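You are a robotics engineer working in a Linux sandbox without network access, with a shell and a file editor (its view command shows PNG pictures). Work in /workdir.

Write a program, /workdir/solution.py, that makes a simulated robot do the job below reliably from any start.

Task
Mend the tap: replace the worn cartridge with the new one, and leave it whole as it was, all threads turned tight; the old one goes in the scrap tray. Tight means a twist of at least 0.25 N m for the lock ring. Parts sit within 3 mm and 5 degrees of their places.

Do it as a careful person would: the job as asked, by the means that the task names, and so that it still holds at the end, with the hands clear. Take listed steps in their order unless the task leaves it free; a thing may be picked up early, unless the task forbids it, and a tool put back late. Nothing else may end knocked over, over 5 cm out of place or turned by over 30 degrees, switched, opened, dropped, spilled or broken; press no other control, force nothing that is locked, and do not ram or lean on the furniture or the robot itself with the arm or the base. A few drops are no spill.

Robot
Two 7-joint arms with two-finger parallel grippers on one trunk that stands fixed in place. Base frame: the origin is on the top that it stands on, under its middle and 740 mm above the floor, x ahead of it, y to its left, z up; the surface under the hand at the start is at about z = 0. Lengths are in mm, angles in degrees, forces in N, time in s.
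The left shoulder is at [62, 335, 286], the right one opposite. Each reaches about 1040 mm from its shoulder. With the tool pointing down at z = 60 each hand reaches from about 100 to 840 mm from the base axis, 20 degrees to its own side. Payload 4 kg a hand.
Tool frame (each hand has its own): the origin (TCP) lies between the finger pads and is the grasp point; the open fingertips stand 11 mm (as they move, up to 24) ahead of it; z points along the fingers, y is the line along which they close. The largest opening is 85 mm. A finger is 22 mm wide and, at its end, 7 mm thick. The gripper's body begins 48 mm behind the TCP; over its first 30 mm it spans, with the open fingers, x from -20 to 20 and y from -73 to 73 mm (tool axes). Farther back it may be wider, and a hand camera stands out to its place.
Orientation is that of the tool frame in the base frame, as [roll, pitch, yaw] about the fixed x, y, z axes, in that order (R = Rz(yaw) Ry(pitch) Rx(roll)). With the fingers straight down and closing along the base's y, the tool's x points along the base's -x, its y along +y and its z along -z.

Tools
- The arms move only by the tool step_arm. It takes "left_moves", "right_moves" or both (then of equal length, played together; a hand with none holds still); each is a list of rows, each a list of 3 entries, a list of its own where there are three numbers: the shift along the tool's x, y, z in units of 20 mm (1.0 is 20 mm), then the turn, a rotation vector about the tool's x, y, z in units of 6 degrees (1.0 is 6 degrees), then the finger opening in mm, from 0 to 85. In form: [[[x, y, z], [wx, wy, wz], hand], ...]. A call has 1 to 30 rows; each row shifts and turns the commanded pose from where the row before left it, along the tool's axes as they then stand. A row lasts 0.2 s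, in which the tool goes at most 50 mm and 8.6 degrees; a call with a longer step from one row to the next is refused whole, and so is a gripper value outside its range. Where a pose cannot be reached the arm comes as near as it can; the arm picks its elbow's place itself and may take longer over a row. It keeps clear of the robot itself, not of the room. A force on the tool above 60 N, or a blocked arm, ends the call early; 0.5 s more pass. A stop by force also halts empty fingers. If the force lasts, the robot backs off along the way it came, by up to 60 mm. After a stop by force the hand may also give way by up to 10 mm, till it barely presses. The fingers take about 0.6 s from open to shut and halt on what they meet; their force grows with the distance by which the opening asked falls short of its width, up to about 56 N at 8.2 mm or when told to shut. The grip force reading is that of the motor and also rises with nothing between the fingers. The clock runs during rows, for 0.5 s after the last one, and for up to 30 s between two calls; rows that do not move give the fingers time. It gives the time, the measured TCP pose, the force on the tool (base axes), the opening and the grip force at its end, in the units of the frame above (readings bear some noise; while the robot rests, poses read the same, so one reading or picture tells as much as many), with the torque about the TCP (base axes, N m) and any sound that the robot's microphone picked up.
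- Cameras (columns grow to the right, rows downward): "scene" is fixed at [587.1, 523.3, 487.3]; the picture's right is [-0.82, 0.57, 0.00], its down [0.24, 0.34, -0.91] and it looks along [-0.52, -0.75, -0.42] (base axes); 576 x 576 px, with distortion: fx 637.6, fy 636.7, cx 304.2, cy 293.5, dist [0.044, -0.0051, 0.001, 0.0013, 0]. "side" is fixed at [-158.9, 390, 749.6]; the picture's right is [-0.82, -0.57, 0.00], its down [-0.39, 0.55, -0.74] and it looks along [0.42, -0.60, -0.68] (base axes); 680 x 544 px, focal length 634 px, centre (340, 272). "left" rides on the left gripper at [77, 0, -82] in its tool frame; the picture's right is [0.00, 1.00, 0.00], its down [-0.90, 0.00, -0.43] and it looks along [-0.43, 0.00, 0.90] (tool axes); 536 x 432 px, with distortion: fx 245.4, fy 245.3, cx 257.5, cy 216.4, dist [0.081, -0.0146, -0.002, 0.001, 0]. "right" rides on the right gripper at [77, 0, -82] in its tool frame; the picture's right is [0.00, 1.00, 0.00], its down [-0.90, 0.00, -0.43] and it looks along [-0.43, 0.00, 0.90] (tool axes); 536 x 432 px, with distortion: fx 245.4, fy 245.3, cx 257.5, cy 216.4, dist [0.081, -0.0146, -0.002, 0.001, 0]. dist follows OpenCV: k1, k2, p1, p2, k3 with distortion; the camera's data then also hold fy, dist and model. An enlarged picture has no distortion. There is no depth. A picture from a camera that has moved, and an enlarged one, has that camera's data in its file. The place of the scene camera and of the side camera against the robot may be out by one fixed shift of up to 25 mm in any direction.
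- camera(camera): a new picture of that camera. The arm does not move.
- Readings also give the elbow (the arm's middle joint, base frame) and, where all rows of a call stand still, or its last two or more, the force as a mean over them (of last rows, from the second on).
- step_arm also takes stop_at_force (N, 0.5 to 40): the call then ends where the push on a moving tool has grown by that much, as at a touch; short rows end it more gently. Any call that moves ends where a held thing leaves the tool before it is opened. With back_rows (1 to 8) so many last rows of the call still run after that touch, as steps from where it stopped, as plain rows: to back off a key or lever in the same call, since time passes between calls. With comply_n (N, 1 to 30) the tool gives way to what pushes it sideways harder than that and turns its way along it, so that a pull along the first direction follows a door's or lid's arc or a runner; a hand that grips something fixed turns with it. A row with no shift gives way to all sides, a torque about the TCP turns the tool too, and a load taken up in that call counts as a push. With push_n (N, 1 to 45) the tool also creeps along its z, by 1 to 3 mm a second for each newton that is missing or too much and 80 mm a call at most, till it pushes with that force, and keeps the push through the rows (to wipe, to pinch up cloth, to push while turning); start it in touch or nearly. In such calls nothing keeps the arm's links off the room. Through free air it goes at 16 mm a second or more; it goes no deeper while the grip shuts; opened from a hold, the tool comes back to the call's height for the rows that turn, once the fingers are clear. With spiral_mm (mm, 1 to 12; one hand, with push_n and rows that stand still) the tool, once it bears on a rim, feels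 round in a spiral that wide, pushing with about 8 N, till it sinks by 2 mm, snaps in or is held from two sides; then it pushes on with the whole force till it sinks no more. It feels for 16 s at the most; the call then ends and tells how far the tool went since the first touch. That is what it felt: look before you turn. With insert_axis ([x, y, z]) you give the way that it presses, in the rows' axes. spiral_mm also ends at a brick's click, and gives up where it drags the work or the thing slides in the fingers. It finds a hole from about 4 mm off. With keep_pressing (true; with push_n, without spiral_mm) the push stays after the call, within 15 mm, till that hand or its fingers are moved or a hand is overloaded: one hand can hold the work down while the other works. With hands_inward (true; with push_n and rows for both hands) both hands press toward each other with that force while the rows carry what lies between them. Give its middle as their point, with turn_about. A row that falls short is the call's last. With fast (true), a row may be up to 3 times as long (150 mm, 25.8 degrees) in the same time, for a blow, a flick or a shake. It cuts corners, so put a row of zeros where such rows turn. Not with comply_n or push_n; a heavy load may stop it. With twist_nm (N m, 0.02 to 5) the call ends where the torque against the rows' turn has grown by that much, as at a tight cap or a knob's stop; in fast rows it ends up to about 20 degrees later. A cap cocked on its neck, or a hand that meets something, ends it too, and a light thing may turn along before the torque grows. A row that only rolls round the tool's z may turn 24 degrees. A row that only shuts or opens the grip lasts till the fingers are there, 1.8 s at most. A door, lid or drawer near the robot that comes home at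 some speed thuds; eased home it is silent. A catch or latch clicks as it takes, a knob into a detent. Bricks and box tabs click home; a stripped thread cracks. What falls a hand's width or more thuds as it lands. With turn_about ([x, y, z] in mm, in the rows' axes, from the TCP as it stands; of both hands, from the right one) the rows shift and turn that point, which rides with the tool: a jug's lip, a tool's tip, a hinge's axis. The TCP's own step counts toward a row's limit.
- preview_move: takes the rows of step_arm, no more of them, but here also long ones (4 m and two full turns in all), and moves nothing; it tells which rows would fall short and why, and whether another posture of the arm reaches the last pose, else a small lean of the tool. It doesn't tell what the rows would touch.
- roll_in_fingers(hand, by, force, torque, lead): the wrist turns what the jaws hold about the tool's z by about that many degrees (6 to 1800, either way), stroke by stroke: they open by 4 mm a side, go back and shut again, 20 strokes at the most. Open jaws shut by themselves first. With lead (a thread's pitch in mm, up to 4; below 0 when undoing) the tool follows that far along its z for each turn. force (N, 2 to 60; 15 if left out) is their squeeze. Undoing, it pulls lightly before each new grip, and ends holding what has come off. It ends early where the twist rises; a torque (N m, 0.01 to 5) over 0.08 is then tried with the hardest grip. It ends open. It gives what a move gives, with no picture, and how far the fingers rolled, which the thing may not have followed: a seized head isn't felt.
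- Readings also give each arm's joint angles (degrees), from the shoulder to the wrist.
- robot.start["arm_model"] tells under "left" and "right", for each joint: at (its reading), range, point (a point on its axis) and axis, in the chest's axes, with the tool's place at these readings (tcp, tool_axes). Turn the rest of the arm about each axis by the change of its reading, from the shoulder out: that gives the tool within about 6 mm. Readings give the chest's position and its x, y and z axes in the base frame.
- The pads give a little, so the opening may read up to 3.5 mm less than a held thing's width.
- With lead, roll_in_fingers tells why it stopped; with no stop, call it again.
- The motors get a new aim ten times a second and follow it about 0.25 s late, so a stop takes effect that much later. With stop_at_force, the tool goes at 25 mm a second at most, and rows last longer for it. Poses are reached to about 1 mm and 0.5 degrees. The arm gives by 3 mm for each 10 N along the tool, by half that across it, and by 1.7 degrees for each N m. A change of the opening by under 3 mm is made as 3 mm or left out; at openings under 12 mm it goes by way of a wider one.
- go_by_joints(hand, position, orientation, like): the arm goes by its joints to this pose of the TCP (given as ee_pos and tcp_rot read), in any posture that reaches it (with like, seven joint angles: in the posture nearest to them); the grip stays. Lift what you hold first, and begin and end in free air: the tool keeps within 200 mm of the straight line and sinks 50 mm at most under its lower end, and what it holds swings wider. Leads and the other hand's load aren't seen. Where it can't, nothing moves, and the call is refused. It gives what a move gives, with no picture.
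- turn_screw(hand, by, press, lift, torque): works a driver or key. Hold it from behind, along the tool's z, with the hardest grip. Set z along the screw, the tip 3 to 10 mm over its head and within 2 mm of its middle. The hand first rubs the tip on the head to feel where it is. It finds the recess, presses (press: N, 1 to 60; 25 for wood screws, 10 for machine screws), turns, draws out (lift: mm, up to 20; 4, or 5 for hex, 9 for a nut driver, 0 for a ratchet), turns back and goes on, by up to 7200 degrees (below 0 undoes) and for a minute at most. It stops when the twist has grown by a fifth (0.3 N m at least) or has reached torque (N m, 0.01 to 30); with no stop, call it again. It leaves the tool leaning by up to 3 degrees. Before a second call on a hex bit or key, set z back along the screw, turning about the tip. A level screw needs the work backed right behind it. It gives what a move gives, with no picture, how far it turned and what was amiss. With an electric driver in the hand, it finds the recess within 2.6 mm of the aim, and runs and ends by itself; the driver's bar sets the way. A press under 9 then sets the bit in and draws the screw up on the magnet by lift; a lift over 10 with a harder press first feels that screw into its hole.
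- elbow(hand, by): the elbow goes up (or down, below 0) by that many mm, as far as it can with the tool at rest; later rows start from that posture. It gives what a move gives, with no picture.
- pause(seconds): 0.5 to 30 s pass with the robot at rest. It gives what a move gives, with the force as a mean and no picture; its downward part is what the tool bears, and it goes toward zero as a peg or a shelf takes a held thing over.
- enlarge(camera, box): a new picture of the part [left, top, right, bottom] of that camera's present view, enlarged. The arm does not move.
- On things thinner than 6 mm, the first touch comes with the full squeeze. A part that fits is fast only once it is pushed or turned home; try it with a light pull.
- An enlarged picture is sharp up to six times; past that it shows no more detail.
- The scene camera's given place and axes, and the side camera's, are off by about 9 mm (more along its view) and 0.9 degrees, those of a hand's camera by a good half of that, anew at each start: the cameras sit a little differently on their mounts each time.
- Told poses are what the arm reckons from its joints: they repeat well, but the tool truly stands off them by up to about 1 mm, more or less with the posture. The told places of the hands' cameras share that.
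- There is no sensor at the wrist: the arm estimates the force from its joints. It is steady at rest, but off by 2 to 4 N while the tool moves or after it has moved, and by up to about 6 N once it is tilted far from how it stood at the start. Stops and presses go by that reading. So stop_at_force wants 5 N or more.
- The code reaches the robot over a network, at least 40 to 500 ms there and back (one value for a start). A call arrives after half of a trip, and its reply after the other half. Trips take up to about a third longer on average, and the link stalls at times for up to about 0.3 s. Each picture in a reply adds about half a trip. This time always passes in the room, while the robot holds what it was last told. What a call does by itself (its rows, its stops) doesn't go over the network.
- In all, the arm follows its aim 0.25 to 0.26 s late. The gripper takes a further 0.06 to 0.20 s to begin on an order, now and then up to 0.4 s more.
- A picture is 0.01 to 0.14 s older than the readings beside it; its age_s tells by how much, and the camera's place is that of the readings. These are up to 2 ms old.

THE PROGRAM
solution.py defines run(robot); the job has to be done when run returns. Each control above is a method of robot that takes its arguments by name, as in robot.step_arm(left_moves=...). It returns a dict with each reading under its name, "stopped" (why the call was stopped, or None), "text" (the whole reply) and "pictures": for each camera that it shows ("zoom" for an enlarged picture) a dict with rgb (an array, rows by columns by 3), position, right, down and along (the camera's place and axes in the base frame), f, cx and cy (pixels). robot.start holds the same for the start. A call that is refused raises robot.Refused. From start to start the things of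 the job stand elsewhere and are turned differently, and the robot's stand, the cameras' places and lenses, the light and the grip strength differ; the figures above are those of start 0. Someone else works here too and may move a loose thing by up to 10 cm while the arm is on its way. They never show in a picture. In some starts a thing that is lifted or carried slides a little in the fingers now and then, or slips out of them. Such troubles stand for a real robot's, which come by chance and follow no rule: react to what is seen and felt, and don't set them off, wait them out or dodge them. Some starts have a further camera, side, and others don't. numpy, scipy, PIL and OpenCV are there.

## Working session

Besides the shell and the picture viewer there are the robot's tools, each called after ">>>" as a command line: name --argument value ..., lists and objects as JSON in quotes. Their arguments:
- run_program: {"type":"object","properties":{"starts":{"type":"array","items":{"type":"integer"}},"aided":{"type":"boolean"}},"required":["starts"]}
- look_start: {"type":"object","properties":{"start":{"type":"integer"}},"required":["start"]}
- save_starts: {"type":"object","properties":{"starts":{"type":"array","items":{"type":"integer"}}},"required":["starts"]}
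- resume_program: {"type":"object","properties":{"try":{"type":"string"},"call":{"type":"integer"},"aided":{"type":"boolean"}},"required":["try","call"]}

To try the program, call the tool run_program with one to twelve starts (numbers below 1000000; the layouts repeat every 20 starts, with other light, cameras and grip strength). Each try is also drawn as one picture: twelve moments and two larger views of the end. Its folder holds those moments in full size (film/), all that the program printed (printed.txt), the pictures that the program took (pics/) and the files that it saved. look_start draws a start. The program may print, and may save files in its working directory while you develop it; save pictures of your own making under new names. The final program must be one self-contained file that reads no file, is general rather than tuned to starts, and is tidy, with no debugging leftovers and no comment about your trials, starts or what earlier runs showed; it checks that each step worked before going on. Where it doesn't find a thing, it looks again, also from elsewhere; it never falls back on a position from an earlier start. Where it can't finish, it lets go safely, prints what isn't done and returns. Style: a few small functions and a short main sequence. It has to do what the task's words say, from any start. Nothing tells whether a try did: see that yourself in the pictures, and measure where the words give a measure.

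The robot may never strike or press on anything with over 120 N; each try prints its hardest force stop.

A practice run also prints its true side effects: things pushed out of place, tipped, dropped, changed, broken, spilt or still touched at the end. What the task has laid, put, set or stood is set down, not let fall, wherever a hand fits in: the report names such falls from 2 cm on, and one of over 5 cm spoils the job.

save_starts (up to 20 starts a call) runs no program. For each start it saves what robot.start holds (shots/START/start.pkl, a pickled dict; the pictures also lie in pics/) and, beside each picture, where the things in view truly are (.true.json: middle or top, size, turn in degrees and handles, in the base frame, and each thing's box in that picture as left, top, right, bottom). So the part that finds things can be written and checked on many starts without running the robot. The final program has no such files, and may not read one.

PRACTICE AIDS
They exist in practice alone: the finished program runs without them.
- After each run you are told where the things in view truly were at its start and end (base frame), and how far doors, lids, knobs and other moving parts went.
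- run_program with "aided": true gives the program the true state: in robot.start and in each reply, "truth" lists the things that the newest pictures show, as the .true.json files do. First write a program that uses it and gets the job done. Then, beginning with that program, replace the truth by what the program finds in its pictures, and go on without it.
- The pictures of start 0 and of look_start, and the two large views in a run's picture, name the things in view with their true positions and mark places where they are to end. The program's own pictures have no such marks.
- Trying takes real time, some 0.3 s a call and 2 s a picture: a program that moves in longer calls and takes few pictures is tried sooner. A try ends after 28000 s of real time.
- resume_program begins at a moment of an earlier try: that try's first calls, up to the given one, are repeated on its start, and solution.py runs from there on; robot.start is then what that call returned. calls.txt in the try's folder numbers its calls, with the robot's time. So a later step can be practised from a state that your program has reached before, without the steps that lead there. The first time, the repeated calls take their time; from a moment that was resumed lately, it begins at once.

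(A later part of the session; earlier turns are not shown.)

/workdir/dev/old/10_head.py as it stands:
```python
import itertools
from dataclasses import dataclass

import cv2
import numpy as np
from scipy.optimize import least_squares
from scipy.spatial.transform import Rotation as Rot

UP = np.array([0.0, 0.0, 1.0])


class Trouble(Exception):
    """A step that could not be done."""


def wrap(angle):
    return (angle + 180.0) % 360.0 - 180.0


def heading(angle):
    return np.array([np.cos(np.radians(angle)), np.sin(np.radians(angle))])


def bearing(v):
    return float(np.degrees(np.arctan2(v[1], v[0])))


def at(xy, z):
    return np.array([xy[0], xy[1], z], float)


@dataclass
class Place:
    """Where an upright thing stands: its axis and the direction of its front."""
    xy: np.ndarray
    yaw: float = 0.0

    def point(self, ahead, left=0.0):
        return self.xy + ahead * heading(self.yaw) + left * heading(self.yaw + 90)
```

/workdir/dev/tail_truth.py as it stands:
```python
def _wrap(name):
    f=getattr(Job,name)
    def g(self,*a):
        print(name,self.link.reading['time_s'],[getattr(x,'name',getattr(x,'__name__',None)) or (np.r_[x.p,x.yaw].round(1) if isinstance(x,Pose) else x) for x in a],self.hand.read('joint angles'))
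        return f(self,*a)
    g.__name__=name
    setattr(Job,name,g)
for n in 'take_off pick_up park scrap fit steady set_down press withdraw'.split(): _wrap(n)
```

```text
    372.2 {'twist_nm': 0.35} [ 189.5 -101.3  125.6] -55 [2.  1.6 2.9] 0.06 [  45.7   13.2  -16.8  133.6    6.6   33.9 -122.6] 
    385.3 {'twist_nm': 0.35} [ 190.2 -102.2  124. ] -55 [ 4.9 -3.5  3.9] -0.06 [  40.5   14.2  -23.   133.6    9.8   33.8 -125.9] 
    400.9 {'twist_nm': 0.35} [ 189.6 -100.6  123. ] 57 [-1.   0.9  0.3] 0.04 [ 17.2  21.3 -54.1 133.1  29.2  37.7 -36.6] 
    404.6 {'twist_nm': 0.35} [ 189.9 -100.8  122.8] 8 [2.2 0.7 0.8] -0.31 [ 28.1  17.1 -39.2 133.3  19.5  35.  -73.7] STOP
pick_up 408.7 ['dome'] [ 19.4   5.1 -43.8 125.5   5.1  50.9 -59.8]
fit 421.0 [] [-39.8  34.9 -14.3 116.3  15.6  30.4 134.1]
   hold dome [3.3 0.2 0.2] [-0.  -0.1  0.6]
    435.3 {'stop_at_force': 6.0} [ 189.9 -103.6  136.6] 90 [ 0.2 -1.8 -0.4] 0.0 [ 11.9  19.6 -58.8 132.3  26.6  40.1   0. ] STOP
   SLID 435.3 dome [ 2.2  0.  -0.3 -0.5  1. ] hand [ 189.9 -103.6  136.6] op 56.0 43.1
   !! 442.4 [ 189.1 -103.1  122.2] ['the right tool went since the first touch: [-0.8, 0.1, 0.3]', 'stopped in row 3 (right hand): it sank and bears again, or is held from two sides; the commanded pose is now the measured one']
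   heard snap 443.6
    443.6 {'stop_at_force': 6.0} [ 189.1 -103.4  120.8] 89 [ 0.8 -1.9 -0.1] 0.03 [ 16.6  21.5 -54.4 133.8  30.   37.   -4.6] STOP
press 443.6 ['dome', array([ 189.8, -103.3,  120.8,   90. ])] [ 16.6  21.5 -54.4 133.8  30.   37.   -4.6]
    449.9 {'stop_at_force': 6.0} [ 189.3 -100.1  145.1] 90 [-0.6 -2.2  0.7] 0.15 [ 11.4  18.3 -59.5 131.1  24.3  41.7   1.9] STOP
pick_up 451.1 ['lever'] [ -0.9  10.6 -68.4 125.3  13.   51.3  14.7]
fit 464.8 [] [-42.1  27.3 -17.3 137.1  26.1  18.4 -88.2]
   hold lever [-1.5 -0.7  0.9] [-0.  -0.2  1. ]
    475.8 {'stop_at_force': 6.0} [ 189.6 -101.   150. ] -91 [ 2.2 -2.2  1.2] 0.02 [-59.4 -33.5 -90.7 130.  -40.4  57.1 -97.5] STOP
press 475.8 ['lever', array([ 189.3, -101.4,  149. ,  -91. ])] [-59.4 -33.5 -90.7 130.  -40.4  57.1 -97.5]
    482.7 {'stop_at_force': 6.0} [ 189.4 -100.2  175.2] -91 [-1.2 -0.3  0.4] 0.07 [ -54.9  -31.8  -84.9  127.7  -37.1   61.  -100.1] STOP
   heard snap 488.3
withdraw 489.4 [] [ -48.3  -30.5  -76.4  122.7  -32.3   68.5 -104. ]

start 115: the program ran to its end; ended at 337 s after 203 calls; force stops 0; side effects: none; picture: runs/021_start115/film.png
truly, at the start (base frame, mm): new cartridge middle [273.0, -88.0, 36.0], turned -11.0 degrees; dome cover middle [240.0, 50.0, 110.0], turned -90.0 degrees; tap lever middle [240.0, 84.0, 144.0], turned -90.0 degrees; faucet scrap top [220.0, 295.0, 4.0], turned -90.0 degrees; leaflet middle [418.0, -26.0, 133.0], turned -91.0 degrees; scrap tray middle [220.0, 295.0, 15.0], turned -90.0 degrees; tap body middle [240.0, 78.0, 55.0], turned -90.0 degrees
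truly, at the end (base frame, mm): new cartridge middle [241.0, 50.0, 106.0], turned -90.0 degrees; lock ring middle [320.0, -420.0, 8.0], turned -90.0 degrees; dome cover middle [501.0, -320.0, 12.0], turned 45.0 degrees; tap lever middle [383.0, -344.0, 18.0], turned 135.0 degrees; worn cartridge middle [220.0, 296.0, 40.0], turned 0.0 degrees; faucet scrap top [220.0, 295.0, 4.0], turned -90.0 degrees; small enamel tin middle [650.0, -470.0, 36.0], turned -77.0 degrees
06.3 {'twist_nm': 1.0} [240.2  49.2 131.9] 180 [ 1.7  4.5 -2.6] 0.11 [ 56.2  28.  -11.4 106.4   7.3  46.1 108.5] 
park 214.8 [] [ 98.9  28.8  50.  104.3 -25.5  58.9 -89.2]
   hold lock ring [-0.6  0.4 -0. ] [ 1.000e-01  1.000e-01 -1.611e+02]
set_down 220.9 [array([ 320., -420.,    0.,   90.])] [120.3 -31.7 131.3 137.9  51.8  30.3 -82.2]
    224.8 {'stop_at_force': 6.0} [ 319.7 -420.9   22.7] -50 [-0.5  2.   1. ] 0.14 [130.8 -37.4 145.8 139.3  67.7  21.6 -95.9] STOP
take_off 227.3 ['worn cartridge'] [113.  -28.6 121.7 135.8  43.3  36.5 -75.5]
scrap 248.7 [] [ 93.8  24.7  41.5 102.1 -18.9  60.3 -45.6]
   hold worn cartridge [ 0.6 -0.3 -0.8] [ 0.2 -0.2 -0. ]
set_down 254.2 [array([220., 295.,   4.,  90.])] [ 82.2  53.9  17.9  49.  -14.4  78.9  21.4]
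    258.1 {'stop_at_force': 6.0} [220.7 294.4  83.7] 90 [1.2 0.6 0.5] 0.18 [ 81.9  57.6  16.2  55.6 -14.6  68.5  22.4] STOP
pick_up 260.7 ['new cartridge'] [ 81.4  53.4  16.   49.9 -13.1  78.1  21. ]
fit 269.9 [] [ 65.5  20.7  21.9 126.3 -13.2  35.2  44.9]
   hold new cartridge [-0.4  0.7 -0.3] [-0.   0.1 -0.3]
    282.7 {'stop_at_force': 6.0} [239.9  49.6 170.7] 0 [1.3 2.  1.9] 0.15 [ 85.   25.1  28.5 104.4 -14.4  54.  -50.1] STOP
    285.7 {'stop_at_force': 25} [239.9  49.9 150.8] 0 [2.7 2.3 1.3] 0.23 [ 84.   26.8  27.3 106.  -15.5  50.7 -49.2] STOP
pick_up 288.3 ['lock ring'] [ 85.5  20.5  28.7  99.  -10.9  63.  -53.3]
fit 306.5 [] [139.3 -27.6 158.3 138.3  33.1  18.7 -81.6]
   !! 314.8 [271.6 -39.4 223.2] ['right hand out of reach, approached as far as the arm can: row 30 (row 30: joint 1 at its end (1 is at the shoulder); short by 10.0 mm and 5.0 degrees)']
   !! 315.6 [271.5 -39.7 222.8] ['right hand out of reach, approached as far as the arm can: row 1 (row 1: joint 1 at its end (1 is at the shoulder); short by 13.0 mm and 7.0 degrees)']
Stopped: it found no way there; nothing moved. Not done: fit the lock ring, fit the dome, fit the lever
withdraw 317.5 [] [172.7 -26.5  82.7  76.8  27.1 105.   49.6]
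   !! 319.9 [272.1 -40.4 480.8] ['right hand out of reach, approached as far as the arm can: row 5 (row 5: joint 1 at its end (1 is at the shoulder); short by 9.0 mm and 0.0 degrees)']
park 319.9 [] [174.8 -17.8  96.7  68.4  18.7 107.8  61.3]
   hold lock ring [0.9 0.3 0.6] [ 0.1 -0.   0.2]
set_down 327.1 [array([ 320., -420.,    0.,   90.])] [110.8 -43.1 112.  138.   64.9  44.4  41.3]
    330.4 {'stop_at_force': 6.0} [ 320.  -420.8   22.8] 90 [2.7 1.2 1.1] 0.14 [117.  -48.7 121.9 140.   79.8  40.4  30.2] STOP
```

```bash
cd /workdir; ls; ls dev dev/src; cat dev/build_truth.sh; cat dev/src/10_head.py dev/src/15_things.py
```

```text
dev
pics
runs
shots
solution.py
start0
v
dev:
base_solution.py
build_truth.sh
fake.py
kin.py
lib0.py
mk.sh
old
src
tail_truth.py
tile.py

dev/src:
10_head.py
15_things.py
20_arm.py
50_job.py
eyes_truth.py
cd /workdir; cat dev/src/10_head.py dev/src/15_things.py dev/src/20_arm.py dev/src/eyes_truth.py dev/src/50_job.py dev/tail_truth.py > solution.py
"""Mends a mixer tap: takes it apart, scraps the worn cartridge and rebuilds it round the new one.

The right hand does the work and finds everything with its own camera. The left hand holds
the tap down when a pull would lift it. Lengths are in mm, angles in degrees, forces in N.
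"""
import itertools
from dataclasses import dataclass, replace

import cv2
import numpy as np
from scipy.optimize import minimize
from scipy.spatial.transform import Rotation as Rot

UP = np.array([0.0, 0.0, 1.0])


class Trouble(Exception):
    """A step that could not be done."""


class Dropped(Trouble):
    """The part in the hand has slipped out."""


def wrap(angle):
    return (angle + 180.0) % 360.0 - 180.0


def heading(angle):
    return np.array([np.cos(np.radians(angle)), np.sin(np.radians(angle))])


def bearing(v):
    return float(np.degrees(np.arctan2(v[1], v[0])))


def at(xy, z):
    return np.array([xy[0], xy[1], z], float)


def spin(yaw):
    return Rot.from_euler("z", yaw, degrees=True)


@dataclass(frozen=True)
class Pose:
    """A frame: of a tool, of a camera or of a thing, whose origin is the middle of its foot."""
    p: np.ndarray
    rot: Rot

    def __mul__(self, other):
        return Pose(self.p + self.rot.apply(other.p), self.rot * other.rot)

    def inverse(self):
        return Pose(-self.rot.inv().apply(self.p), self.rot.inv())

    def apply(self, points):
        return self.p + self.rot.apply(points)

    def raised(self, by):
        return Pose(self.p + by * UP, self.rot)

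    def level(self, z):
        return Pose(at(self.p, z), self.rot)

    def backed(self, by):
        return Pose(self.apply(-by * UP), self.rot)

    def off(self, other):
        """How far two poses are apart, a degree counting as a millimetre."""
        return max(np.linalg.norm(self.p - other.p), np.degrees((self.rot.inv() * other.rot).magnitude()))

    @property
    def yaw(self):
        return bearing(self.rot.apply([1, 0, 0]))


def standing(xy, yaw=0.0, z=0.0):
    return Pose(at(xy, z), spin(yaw))


def downward(yaw, lean=0.0):
    """Fingers down and the camera on the side `yaw`, to which the wrist leans by `lean`."""
    return spin(yaw) * Rot.from_euler("xy", [180, lean], degrees=True)


def yaw_and_tilt(rot):
    back = -rot.apply(UP)
    axis = np.cross(UP, back)
    tilt = axis / max(np.linalg.norm(axis), 1e-9) * np.arccos(np.clip(back[2], -1, 1))
    return bearing((Rot.from_rotvec(-tilt) * rot).apply([1, 0, 0])), tilt


# ---------------------------------------------------------------- the things

@dataclass(frozen=True)
class Thing:
    """Its x axis points to its front: the spout, the handle, a cartridge's rib.

    `blocks` enclose it; each is x, y, half length, half width, rounding, bottom, top.
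    """
    name: str
    blocks: tuple


@dataclass(frozen=True)
class Part(Thing):
    width: float            # between the fingers
    tips: float             # height of the fingertips over its foot when it is held
    seat: float             # height of its foot in the tap
    turns: tuple            # sides on which the camera may be when it is held
    front: float = 0.0      # direction of its front in the tap


ANY_SIDE = tuple(range(0, 360, 30))
TRUNK = Thing("trunk", ((0, 0, 0, 0, 57, 0, 50), (-22, 0, 92, 24, 10, 0, 118),
                        (60, 330, 0, 0, 52, 0, 330), (60, -330, 0, 0, 52, 0, 330),
                        *((-0.27 * (z - 110), 0, 0, 0, 24, z - 25, z + 25) for z in range(135, 800, 50))))
TAP = Thing("tap", ((0, 0, 72, 54, 0, 0, 18), (0, 0, 0, 0, 30, 0, 110), (64, 0, 64, 17, 0, 45, 92)))
TRAY = Thing("scrap tray", ((0, 0, 55, 55, 0, 0, 30),))
LEAFLET = Thing("leaflet", tuple((z / 4, 0, 97 - z / 4, 210, 0, z, z + 22) for z in range(0, 264, 22)))
LEVER = Part("lever", ((0, 0, 0, 0, 24, 0, 27), *((x, 0, 0, 0, 14, 15, 38) for x in (35, 57, 79))),
             width=48, tips=2.0, seat=125, turns=(180, 0))
DOME = Part("dome", ((0, 0, 0, 0, 28, 0, 24),), width=56, tips=3.0, seat=98, turns=ANY_SIDE)
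RING = Part("lock ring", ((0, 0, 0, 0, 25, 0, 15),), width=50, tips=2.0, seat=100, turns=ANY_SIDE)
NEW = Part("new cartridge", ((0, 0, 0, 0, 20, 0, 21), (0, 0, 0, 0, 20, 21, 42), (0, 0, 0, 0, 12, 42, 71)),
           width=10, tips=56.5, seat=70, turns=(0, 90, 270, 180), front=-90)
WORN = replace(NEW, name="worn cartridge")


def gaps(balls, thing, pose):
    """How far each ball (x, y, z, radius) is from a thing."""
    b = np.array(thing.blocks, float)[:, None, :]
    local = pose.inverse().apply(balls[:, :3])
    flat = np.linalg.norm(np.maximum(np.abs(local[:, :2] - b[..., :2]) - b[..., 2:4], 0), axis=-1) - b[..., 4]
    high = np.maximum(b[..., 5] - local[:, 2], local[:, 2] - b[..., 6])
    return np.hypot(np.maximum(flat, 0), np.maximum(high, 0)).min(axis=0) - balls[:, 3]


def part_balls(part, pose):
    b = np.array(part.blocks, float)
    return np.c_[pose.apply(np.c_[b[:, :2], b[:, 5:].mean(axis=1)]), np.hypot(b[:, 4], (b[:, 6] - b[:, 5]) / 2)]


def apart(balls, others):
    return (np.linalg.norm(balls[:, None, :3] - others[:, :3], axis=-1) - balls[:, 3:] - others[:, 3]).min()
```

```bash
cd /workdir; cat dev/src/20_arm.py
```

```text
# ---------------------------------------------------------------- the arms

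UPPER_ARM, FOREARM, HAND_LENGTH = 421.0, 314.5, 309.5


def tip_ahead(opening):
    """How far the fingertips stand ahead of the TCP."""
    return np.sqrt(57.0 ** 2 - (opening / 2 - 6) ** 2) - 33.0


def fingertips(point, rot, opening):
    """The tool's pose that has the lowest corner of the fingertips level with a point."""
    corner = 11 * abs(rot.apply([1, 0, 0])[2])
    return Pose(point + corner * UP, rot).backed(tip_ahead(opening))


def hand_balls(pose, opening):
    """The hand as balls: rows of x, y, z, radius."""
    w, tip = opening / 2, tip_ahead(opening)
    side = [(x, w + 4, tip - z, 6) for x in (-6, 6) for z in (6, 16)]
    side += [(0, w + 11, tip - 36, 16), (0, w / 2 + 32, tip - 56, 20), (0, w / 4 + 42, -62, 21), (52, 25, -150, 27)]
    middle = [(0, 0, -70, 30), (0, 0, -100, 42), (0, 0, -135, 47), (0, 0, -175, 49), (0, 0, -220, 50),
              (0, 0, -265, 52), (0, 0, -310, 58), (81, 0, -92, 22), (55, 0, -108, 16)]
    balls = np.array(side + [(x, -y, z, r) for x, y, z, r in side] + middle, float)
    return np.c_[pose.apply(balls[:, :3]), balls[:, 3]]


class Link:
    """The robot, its newest reading and the sounds heard since they were last asked for."""

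    def __init__(self, robot):
        self.robot, self.reading, self.sounds = robot, robot.start, ""

    def call(self, name, **arguments):
        self.reading = getattr(self.robot, name)(**arguments)
        self.sounds += " " + str(self.reading.get("heard", ""))
        return self.reading

    def heard(self, sound):
        sounds, self.sounds = self.sounds, ""
        return sound in sounds


class Arm:
    """One arm, moved in the base frame. `load` is the part it holds and `hold` that part's pose in the tool."""

    def __init__(self, link, side):
        self.link, self.side = link, side
        self.sign = 1 if side == "right" else -1
        self.shoulder = np.array([60.0, -330.0 * self.sign, 286.0])
        self.opening, self.load, self.hold = 85.0, None, None

    def read(self, name):
        return np.array(self.link.reading[f"{self.side}_{name}"], float)

    @property
    def pose(self):
        return Pose(self.read("ee_pos"), Rot.from_euler("xyz", self.read("tcp_rot"), degrees=True))

    @property
    def z(self):
        return self.read("ee_pos")[2]

    @property
    def lift(self):
        """The upward force on the tool."""
        return self.read("wrist_force")[2]

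    def balls(self, pose):
        if self.load is None:
            return hand_balls(pose, self.opening)
        return np.r_[hand_balls(pose, self.load.width), part_balls(self.load, pose * self.hold)]

    def body(self):
        """The whole arm as balls, as it stands."""
        joints = [self.shoulder, self.read("elbow"), self.pose.backed(HAND_LENGTH).p]
        links = np.vstack([np.linspace(a, b, 8) for a, b in zip(joints, joints[1:])])
        return np.r_[hand_balls(self.pose, self.read("opening")), np.c_[links, np.full(len(links), 55)]]

    def outward(self, pose):
        return bearing(pose.backed(HAND_LENGTH).p - self.shoulder)

    def posture(self, pose, twist=160):
        """Joint angles with the elbow up, or None where the pose is not comfortably in reach."""
        wrist = pose.backed(HAND_LENGTH).p - self.shoulder
        d = np.linalg.norm(wrist)
        if not 253 < d < 715 or np.hypot(*wrist[:2]) < 90 or abs(bearing(wrist)) > 150:
            return None
        bend = np.degrees(np.arccos((d * d - UPPER_ARM ** 2 - FOREARM ** 2) / (2 * UPPER_ARM * FOREARM)))
        rise = np.degrees(np.arccos(wrist[2] / d) - np.arcsin(FOREARM * np.sin(np.radians(bend)) / d))
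        forearm = Rot.from_euler("ZY", [bearing(wrist), rise + bend], degrees=True)
        m = (forearm.inv() * pose.rot * spin(180)).as_matrix()
        swivel = (bearing(m[:2, 2]) + 90) % 180 - 90
        nod = np.degrees(np.arctan2(m[:2, 2] @ heading(swivel), m[2, 2]))
        both = np.degrees(np.arctan2(m[1, 0] - m[0, 1], m[0, 0] + m[1, 1]))
        if abs(nod) > 110 or abs(both) > twist:
            return None
        s = self.sign
        return [s * bearing(wrist), rise, 0.0, bend, -s * swivel, nod, -s * wrap(both - swivel)]

    def line(self, start, end, step=40.0):
        """Poses on the straight way between two poses, turning the way round that the wrist allows."""
        (yaw0, tilt0), (yaw1, tilt1) = yaw_and_tilt(start.rot), yaw_and_tilt(end.rot)
        turn = wrap(yaw1 - yaw0)
        if abs(turn) > 15 or np.hypot(*(end.p - start.p)[:2]) > 150:
            out0, out1 = self.outward(start), self.outward(end)
            twist = self.sign * self.read("joint angles")[6]
            turn = wrap(out1 - out0) + wrap(yaw1 - out1) - (twist + wrap(yaw0 - out0 - twist))
        angle = np.hypot(turn, np.degrees(np.linalg.norm(tilt1 - tilt0)))
        n = int(np.ceil(max(np.linalg.norm(end.p - start.p) / step, angle / 7, 1)))
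        return [Pose(start.p + t * (end.p - start.p),
                     Rot.from_rotvec(tilt0 + t * (tilt1 - tilt0)) * downward(yaw0 + t * turn))
                for t in np.linspace(0, 1, n + 1)]

    def row(self, shift=(0, 0, 0), turn=(0, 0, 0)):
        return [[float(v) / 20 for v in shift], [float(v) / 6 for v in turn], 0.0 if self.load else float(self.opening)]

    def play(self, rows, **options):
        """Runs rows; gives the reason if they were stopped."""
        for i in range(0, len(rows), 30):
            stopped = self.link.call("step_arm", **{f"{self.side}_moves": rows[i:i + 30]}, **options)["stopped"]
            if self.load and self.read("opening") < self.load.width - 6:
                part, self.load = self.load, None
                raise Dropped(f"the {part.name} slipped out of the fingers")
            if stopped:
                return stopped
        return None

    def move(self, pose, step=40.0, **options):
        """Goes straight to a pose; tells whether nothing stopped it."""
        for _ in range(3):
            way = self.line(self.pose, pose, step)
            steps = [a.inverse() * b for a, b in zip(way, way[1:])]
            stopped = self.play([self.row(s.p, s.rot.as_rotvec(degrees=True)) for s in steps], **options)
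            if not stopped or "left the tool" not in stopped:
                break
        return not stopped

    def settle(self, pose, within=0.6):
        for _ in range(4):
            if self.pose.off(pose) > within:
                self.move(pose, 10)

    def nudge(self, up):
        """Shifts the commanded pose up or down, which keeps whatever force the arm already exerts."""
        self.play([self.row(self.pose.rot.inv().apply(up * UP))])

    def touch(self, z, force=6.0):
        """Sinks until something is felt; False if it reached z untouched."""
        return not self.move(self.pose.level(z), 3, stop_at_force=force)

    def jaws(self, opening):
        self.load, self.opening = None, opening
        self.play([self.row()])

    def swing(self, pose):
        """Goes by the joints, in free air, into the posture with the elbow up."""
        self.link.call("go_by_joints", hand=self.side, position=pose.p.tolist(),
                       orientation=pose.rot.as_euler("xyz", degrees=True).tolist(),
                       like=[float(v) for v in self.posture(pose, 180)])
```

```bash
cd /workdir; cat dev/src/50_job.py
```

```text
# ---------------------------------------------------------------- planning

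HIGH = 440.0
REST = {"left": Pose(np.array([320.0, 560.0, 400.0]), downward(130)),
        "right": Pose(np.array([380.0, -400.0, 400.0]), downward(0))}


def opening_for(part):
    return part.width + 24.0


def hold_on(part, turn, lean=0.0):
    """The pose of a part in the tool when it is held from a given side."""
    return fingertips(part.tips * UP, downward(turn, lean), part.width).inverse()


class Room:
    """Where the things are, and where that leaves room for a hand."""

    def __init__(self):
        self.at = {TRUNK: standing((0, 0))}
        self.fitted = [WORN, RING, DOME, LEVER]

    def seat(self, part):
        return self.at[TAP] * standing((0, 0), part.front, part.seat)

    def things(self):
        return {**self.at, **{part: self.seat(part) for part in self.fitted if TAP in self.at}}

    def gaps(self, balls, but=()):
        return np.min([gaps(balls, thing, pose) for thing, pose in self.things().items() if thing not in but], axis=0)

    def leeway(self, arm, pose, opening, but=()):
        """The hand's clearance at a pose and on its way there from behind and above; -inf out of reach."""
        way = [pose, pose.backed(70)]
        if any(arm.posture(q) is None for q in way):
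            return -np.inf
        way += [way[1].raised(by) for by in (60, 130)]
        return self.gaps(np.vstack([hand_balls(q, opening) for q in way]), but).min()

    def leeway_at_tap(self, arm, part, hold):
        return self.leeway(arm, self.seat(part) * hold.inverse(), opening_for(part), [TAP, part, *self.fitted])

    def grasp(self, arm, part, place):
        """The best hold on a part, and whether it will also do for working at the tap."""
        def judge(turn, lean):
            hold = hold_on(part, turn, lean)
            leeway = self.leeway(arm, place * hold.inverse(), opening_for(part), [part])
            direct = abs(lean) <= (0 if part is RING else 30) and self.leeway_at_tap(arm, part, hold) > 10
            return 3 * min(leeway, 15) - abs(lean) + 20 * direct - part.turns.index(turn) / 9, leeway, hold, direct

        for leans in ([0], [10, -10, 20, -20, 30, -30, 40, -40, 0]):
            _, leeway, hold, direct = max((judge(t, lean) for t in part.turns for lean in leans), key=lambda j: j[0])
            if direct and leeway > 12:
                break
        if leeway < 0:
            raise Trouble(f"no way to get the fingers round the {part.name}")
        return hold, direct

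    def plain(self, arm, part, place, turn):
        """Whether a part can be taken from straight above and brought to the tap like that."""
        hold = hold_on(part, turn)
        return min(self.leeway(arm, place * hold.inverse(), opening_for(part)), self.leeway_at_tap(arm, part, hold)) > 20

    def spot(self, arm, free):
        """A free place near the tap for the part in the hand, where it is easy to take again."""
        grid = np.array(list(itertools.product(range(100, 620, 20), range(-640, int(self.at[TAP].p[1]), 20))), float)
        reach = np.linalg.norm(grid - arm.shoulder[:2], axis=1)
        cost = np.linalg.norm(grid - self.at[TAP].p[:2], axis=1) + np.maximum(340 - reach, 0) / 2
        space = self.gaps(np.c_[grid, np.full(len(grid), 20), np.zeros(len(grid))])
        for elbow_room in (80, 60):
            for xy in grid[[i for i in np.argsort(cost) if space[i] > elbow_room and 270 < reach[i] < 600]]:
                for turn in (0, 30, -30, 60, -60, 90, -90, 135, -135, 180):
                    place = standing(xy, self.seat(arm.load).yaw + turn)
                    body = part_balls(arm.load, place)
                    if (free(body) and self.gaps(body).min() > elbow_room - 40
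                            and self.leeway(arm, place * arm.hold.inverse(), opening_for(arm.load)) > 20
                            and any(self.plain(arm, arm.load, place, turn) for turn in arm.load.turns)):
                        return place
        raise Trouble(f"no free place for the {arm.load.name}")

    def route(self, arm, other, goal):
        """The corners of the lowest clear way to a pose: up, across and down, with a detour if need be."""
        start, others = arm.pose, other.body()
        turning_points = [start.p, goal.p, *(arm.shoulder + at(330 * heading(a * arm.sign), 0) for a in (0, 35, -35))]
        detours = [[]] + [[Pose(p, rot)] for p in turning_points for rot in (goal.rot, start.rot)]
        heights = np.arange(max(arm.z, goal.p[2]), max(arm.z, HIGH) + 25, 25)
        for margin, detour, z in itertools.product((20, 5), detours, heights):
            corners = [q.level(z) for q in (start, *detour, goal)]
            across = [q for a, b in zip(corners, corners[1:]) for q in arm.line(a, b, 25)]
            if all(arm.posture(q, 180) for q in across):
                balls = np.vstack([arm.balls(q) for q in across])
                if min(self.gaps(balls).min(), apart(balls, others)) > margin:
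                    return corners + [goal]
        raise Trouble("no clear way for the hand")

    def steadying(self, arm, other):
        """Where the idle hand can press on the tap's plate with its shut fingers, beside the other one."""
        others = np.vstack([other.body(), *(hand_balls(other.pose.raised(by), 85) for by in (0, 40, 80))])

        def judge(x, y, yaw, lean):
            pose = fingertips(self.at[TAP].apply([x, y, 18]), downward(yaw, lean), 0)
            way = [pose.raised(by) for by in (0, 50, 100, 170, 240)]
            if any(arm.posture(q) is None for q in way):
                return -np.inf, pose
            balls = np.vstack([hand_balls(q, 0) for q in way])
            clear = min(self.gaps(balls[balls[:, 2] > 36]).min() + 8, apart(hand_balls(pose, 0), others), 22)
            return clear - abs(wrap(yaw - bearing(arm.shoulder - pose.p))) / 20, pose

        points = [(x, side * y) for x, y in ((58, 42), (25, 45)) for side in (1, -1)]
        score, pose = max((judge(x, y, yaw, lean) for x, y in points for yaw in range(0, 360, 15)
                           for lean in (20, 30, 40)), key=lambda j: j[0])
        if score < 3:
            raise Trouble("no room to hold the tap down")
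        return pose


# ---------------------------------------------------------------- the job

class Job:
    def __init__(self, robot):
        self.link = Link(robot)
        self.hand, self.helper = Arm(self.link, "right"), Arm(self.link, "left")
        self.room = Room()
        self.thread, self.steadied = 0.0, False

    def travel(self, goal, arm=None):
        """Takes a hand to a pose in free air; where the arm gets stuck it is swung into a fresh posture."""
        arm = arm or self.hand
        corners = self.room.route(arm, self.helper if arm is self.hand else self.hand, goal)
        for corner in corners:
            if arm.pose.off(corner) > 1.5 and not arm.move(corner):
                raise Trouble("the hand met something on its way")
            if arm.pose.off(corner) > 5:
                arm.move(arm.pose.level(HIGH))
                arm.swing(goal.level(HIGH))
                arm.move(goal)
                break
        if arm.pose.off(goal) > 5:
            raise Trouble("a place is out of the hand's reach")

    def prepare(self):
        for arm in (self.helper, self.hand):
            arm.move(arm.pose.raised(50))
            arm.swing(REST[arm.side])
        self.eyes.survey()
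        self.eyes.calibrate()

    # taking

    def over_tap(self, tool, height):
        """Hovers over a pose at the tap, a little back so that the camera sees its top, and measures the tap."""
        for _ in range(4):
            before = self.room.at[TAP]
            self.travel((before * tool * standing((-20 if self.hand.load else 0, 0))).raised(height))
            if self.eyes.measure_tap() and self.room.at[TAP].off(before) < 4:
                return self.room.at[TAP] * tool
        raise Trouble("the tap cannot be made out")

    def close_on(self, part, hold, pose):
        """Feels its way down round a part and grips it; tells whether the part is between the fingers."""
        hand = self.hand
        hand.move(pose.backed(35), 15)
        if hand.move(pose, 5, stop_at_force=8):
            hand.settle(pose)
            hand.jaws(0)
            if abs(hand.read("opening") - part.width) < 3:
                hand.load, hand.hold = part, hold
                return True
            hand.jaws(opening_for(part))
        hand.move(pose.backed(70), 15)
        return False

    def take_off(self, part):
        hand = self.hand
        hand.opening = opening_for(part)
        if part is RING:
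            turn = hand.outward(Pose(self.room.at[TAP].p, downward(0))) - STROKE / 2 - self.room.at[TAP].yaw
            hold = hold_on(part, turn)
        else:
            holds = [hold_on(part, turn) for turn in part.turns]
            hold = max(holds, key=lambda h: min(self.room.leeway_at_tap(hand, part, h), 20))
        for _ in range(4):
            pose = self.over_tap(standing((0, 0), part.front, part.seat) * hold.inverse(), 75)
            if not self.close_on(part, hold, pose):
                continue
            if self.unscrew(pose) if part is RING else self.pull(26 if part is WORN else 3):
                self.room.fitted.remove(part)
                hand.move(pose.raised(155 - part.seat if part is not WORN else 52), 10)
                return
            self.steady()
        raise Trouble(f"the {part.name} does not come off")

    def pull(self, stroke):
        """Pulls the gripped part up till it has come `stroke` and hangs free; gives up before the tap lifts."""
        hand, start, idle = self.hand, self.hand.pose, self.hand.lift
        while True:
            hand.nudge(1.0 if hand.z - start.p[2] < 2 else 2.5)
            risen, force = hand.z - start.p[2], idle - hand.lift
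            if risen > stroke and force < 8:
                return True
            if force > (45 if self.steadied else 21) or risen > stroke + (10 if self.steadied else 3):
                hand.touch(start.p[2] - 3, force)
                return False

    def steady(self):
        """Has the left hand press the tap's plate down, while the right one waits aside."""
        helper, pose = self.helper, self.room.steadying(self.helper, self.hand)
        self.let_go(None)
        if self.steadied:
            return
        self.travel(REST["right"])
        helper.opening, self.steadied = 0, True
        self.travel(pose.raised(110), helper)
        helper.move(pose.raised(20), 15)
        idle = helper.lift
        helper.touch(pose.p[2] - 8)
        for _ in range(8):
            if helper.lift - idle < 18:
                helper.nudge(-1.5)

    def release_tap(self):
        if self.steadied:
            self.travel(REST["right"])
            self.helper.move(self.helper.pose.raised(110), 15)
            self.travel(REST["left"], self.helper)
            self.steadied = False

    def pick_up(self, part):
        """Takes a loose part off the table; tells whether that hold will do at the tap."""
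        hand, room = self.hand, self.room
        hand.opening = opening_for(part)
        for _ in range(8):
            before = room.at[part]
            hold, direct = room.grasp(hand, part, before)
            self.travel((before * hold.inverse()).backed(75))
            if not self.eyes.measure(part):
                self.eyes.search(part)
            elif room.at[part].off(before) < 5 and self.close_on(part, hold, room.at[part] * hold.inverse()):
                del room.at[part]
                hand.move(hand.pose.raised(30), 10)
                return direct
        raise Trouble(f"the {part.name} cannot be picked up")

    # screwing

    def regrip(self, pose):
        self.hand.jaws(RING.width + 12)
        turn = wrap(self.hand.pose.yaw - pose.yaw + 180) + 180
        turn = turn - 360 if self.hand.sign * self.hand.read("joint angles")[6] < 0 else turn
        self.hand.play([self.hand.row(turn=[0, 0, turn / 15])] * 15)
        self.hand.settle(pose, 0.8)
        self.hand.jaws(0)
        if abs(self.hand.read("opening") - RING.width) > 3:
            raise Trouble("the fingers missed the lock ring")
        self.hand.load = RING

    def turn(self, angle, rate, torque):
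        """Screws in (undoes below 0), following the thread; gives the angle turned and whether it got stiff."""
        hand, before = self.hand, self.hand.pose.yaw
        n = int(np.ceil(abs(angle) / rate))
        stopped = hand.play([hand.row([0, 0, PITCH * angle / 360 / n], [0, 0, angle / n])] * n, twist_nm=torque)
        return (np.sign(angle) * (before - hand.pose.yaw) + 45) % 360 - 45, bool(stopped)

    def unscrew(self, start):
        """Undoes the ring stroke by stroke, under a light pull that frees it at the thread's end."""
        hand, turned = self.hand, 0.0
        for stroke in range(12):
            self.thread = turned
            if stroke:
                self.regrip(start.raised(PITCH * turned / 360))
                hand.nudge(2.0)
            else:
                turned += self.turn(-10, 2, 1.5)[0]
            turned += self.turn(-STROKE + 10 * (stroke == 0), 12, 1.0)[0]
            z = hand.z
            if z - start.p[2] > 4.5:
                hand.nudge(3)
                if hand.z - z > 1.5:
                    return True
                hand.nudge(-3)
        raise Trouble("the lock ring does not come off")

    def tighten(self):
        """Screws the ring down, slowly towards the thread's end, till the wrist feels that it is tight."""
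        hand, start, turned = self.hand, self.hand.pose, 0.0
        for stroke in range(12):
            if stroke:
                self.regrip(start.raised(-PITCH * turned / 360))
            hand.nudge(-0.5 if stroke else -2.0)
            angle, stiff = self.turn(STROKE, 12 if turned + STROKE < self.thread + 30 else 4, 0.35)
            turned += angle
            for _ in range(16 * stiff):
                hand.play([hand.row(turn=[0, 0, 1.5])])
                if hand.read("torque")[2] > TIGHT:
                    if turned < self.thread - 180:
                        raise Trouble("the lock ring binds before it is home")
                    return
        raise Trouble("the lock ring does not get tight")

    # putting

    def let_go(self, place):
        part = self.hand.load
        self.hand.jaws(opening_for(part))
        self.hand.move(self.hand.pose.backed(75), 20)
        if place is not None:
            self.room.at[part] = place

    def set_down(self, place):
        hand = self.hand
        pose = place * hand.hold.inverse()
        hand.move(pose.raised(15), 20)
        if not hand.touch(pose.p[2] - 8) or hand.z > pose.p[2] + 6:
            hand.move(pose.raised(75), 20)
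            return False
        self.let_go(place)
        return True

    def park(self):
        """Sets the part in the hand down on a free patch of the table."""
        part = self.hand.load
        for _ in range(3):
            place = self.room.spot(self.hand, self.eyes.free)
            self.travel((place * self.hand.hold.inverse()).raised(45))
            self.eyes.measure_hold()
            if self.set_down(place):
                return
            self.room.at[Thing(f"something at {place.p}", part.blocks)] = place
        raise Trouble(f"the {part.name} cannot be set down")

    def scrap(self):
        """Stands the worn cartridge in the tray."""
        hand, room = self.hand, self.room
        for _ in range(5):
            tray = room.at[TRAY]
            places = [tray * standing(xy, yaw, 4) for xy in [(0, 0), *(22 * heading(a) for a in range(0, 360, 45))]
                      for yaw in range(0, 360, 30)]
            place = max(places, key=lambda q: min(room.leeway(hand, q * hand.hold.inverse(), 34, [TRAY]), 30)
                        - np.linalg.norm(q.p - tray.p) / 10)
            self.travel((place * hand.hold.inverse()).raised(75))
            self.eyes.measure_hold()
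            if not self.eyes.measure(TRAY):
                self.eyes.search(TRAY)
            elif room.at[TRAY].off(tray) < 8 and self.set_down(place):
                return
        raise Trouble("the worn cartridge cannot be put into the tray")

    def lower_into_tap(self, part):
        """Lines the part up over the tap and lowers it; tells whether it went down to its seat."""
        hand, room = self.hand, self.room
        front = part.front
        if part is RING:
            start = hand.outward(Pose(room.at[TAP].p, downward(0))) + STROKE / 2
            front = start - room.at[TAP].yaw - hand.hold.inverse().yaw
        seat = standing((0, 0), front, part.seat)
        clear = (114 if part is NEW else 145) - part.seat
        self.over_tap(seat * hand.hold.inverse(), clear + 55)
        self.eyes.measure_hold()
        pose = room.at[TAP] * seat * hand.hold.inverse()
        hand.move(pose.raised(clear + 15), 15)
        hand.move(pose.raised(clear), 8)
        hand.settle(pose.raised(clear), 0.5)
        rest = pose.p[2] + {RING: 6, NEW: 22}.get(part, 1.5)
        hand.touch(rest - 6)
        if hand.z > rest + 3:
            hand.play([hand.row()] * 3, push_n=8, spiral_mm=3)
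            hand.touch(rest - 6)
        if hand.z < rest + 3:
            return pose
        hand.move(pose.raised(clear + 15), 10)
        return None

    def press(self, part, pose):
        """Presses the dome or the lever home with the fingertips, till it snaps."""
        hand = self.hand
        gap, top = (30.0, 24.5) if part is DOME else (0.0, 26.5)
        tips = fingertips(self.room.seat(part).apply(top * UP), downward(pose.yaw), gap)
        hand.jaws(opening_for(part))
        hand.move(tips.raised(18), 20)
        hand.jaws(gap)
        idle = hand.lift
        hand.touch(tips.p[2] - 4)
        snapped = self.link.heard("snap")
        while not snapped and hand.lift - idle < 50 and hand.z > tips.p[2] - 6:
            hand.nudge(-1.2)
            snapped = self.link.heard("snap")
        hand.move(tips.raised(50), 20)
        if not snapped:
            raise Trouble(f"the {part.name} does not snap home")

    def push_in(self, pose):
        """Pushes the cartridge down to the floor of its bore."""
        hand = self.hand
        for force in (25, 38):
            hand.touch(pose.p[2] - 12, force)
            if hand.z < pose.p[2] + 2.5:
                return
        raise Trouble("the new cartridge does not go home")

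    def fit(self):
        """Builds the part in the hand into the tap."""
        part = self.hand.load
        self.link.heard("snap")
        pose = next(filter(None, (self.lower_into_tap(part) for _ in range(4))), None)
        if pose is None:
            raise Trouble(f"the {part.name} does not go onto the tap")
        self.room.fitted.append(part)
        if part in (DOME, LEVER):
            self.press(part, pose)
        else:
            self.tighten() if part is RING else self.push_in(pose)
            self.let_go(None)

    def bring(self, part, put):
        """Takes a part and puts it where it belongs, fetching it again if it slips out on the way."""
        for _ in range(8):
            try:
                if part in self.room.fitted:
                    self.take_off(part)
                elif not self.pick_up(part) and put == self.fit:
                    self.park()
                    continue
                put()
                return self.release_tap()
            except Dropped as mishap:
                print(mishap)
                self.eyes.recover(part)
        raise Trouble(f"the {part.name} cannot be kept in the fingers")

    def withdraw(self):
        """Sets down whatever is still held and takes the hand clear."""
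        try:
            if self.hand.load:
                self.hand.move(self.hand.pose.raised(60), 10, stop_at_force=15)
                self.park()
        except Trouble as trouble:
            print(trouble)
        self.hand.jaws(85)
        self.hand.move(self.hand.pose.level(max(self.hand.z, 320)), 25)
        self.release_tap()


STROKE, PITCH, TIGHT = 230.0, 2.0, 0.65


def run(robot):
    job = Job(robot)
    steps = [(LEVER, job.park), (DOME, job.park), (RING, job.park), (WORN, job.scrap),
             (NEW, job.fit), (RING, job.fit), (DOME, job.fit), (LEVER, job.fit)]
    try:
        job.prepare()
        while steps:
            job.bring(*steps[0])
            del steps[0]
    except (Trouble, robot.Refused) as trouble:
        print(f"Stopped: {trouble}. Not done: " + ", ".join(f"{put.__name__} the {part.name}" for part, put in steps))
    job.withdraw()
```

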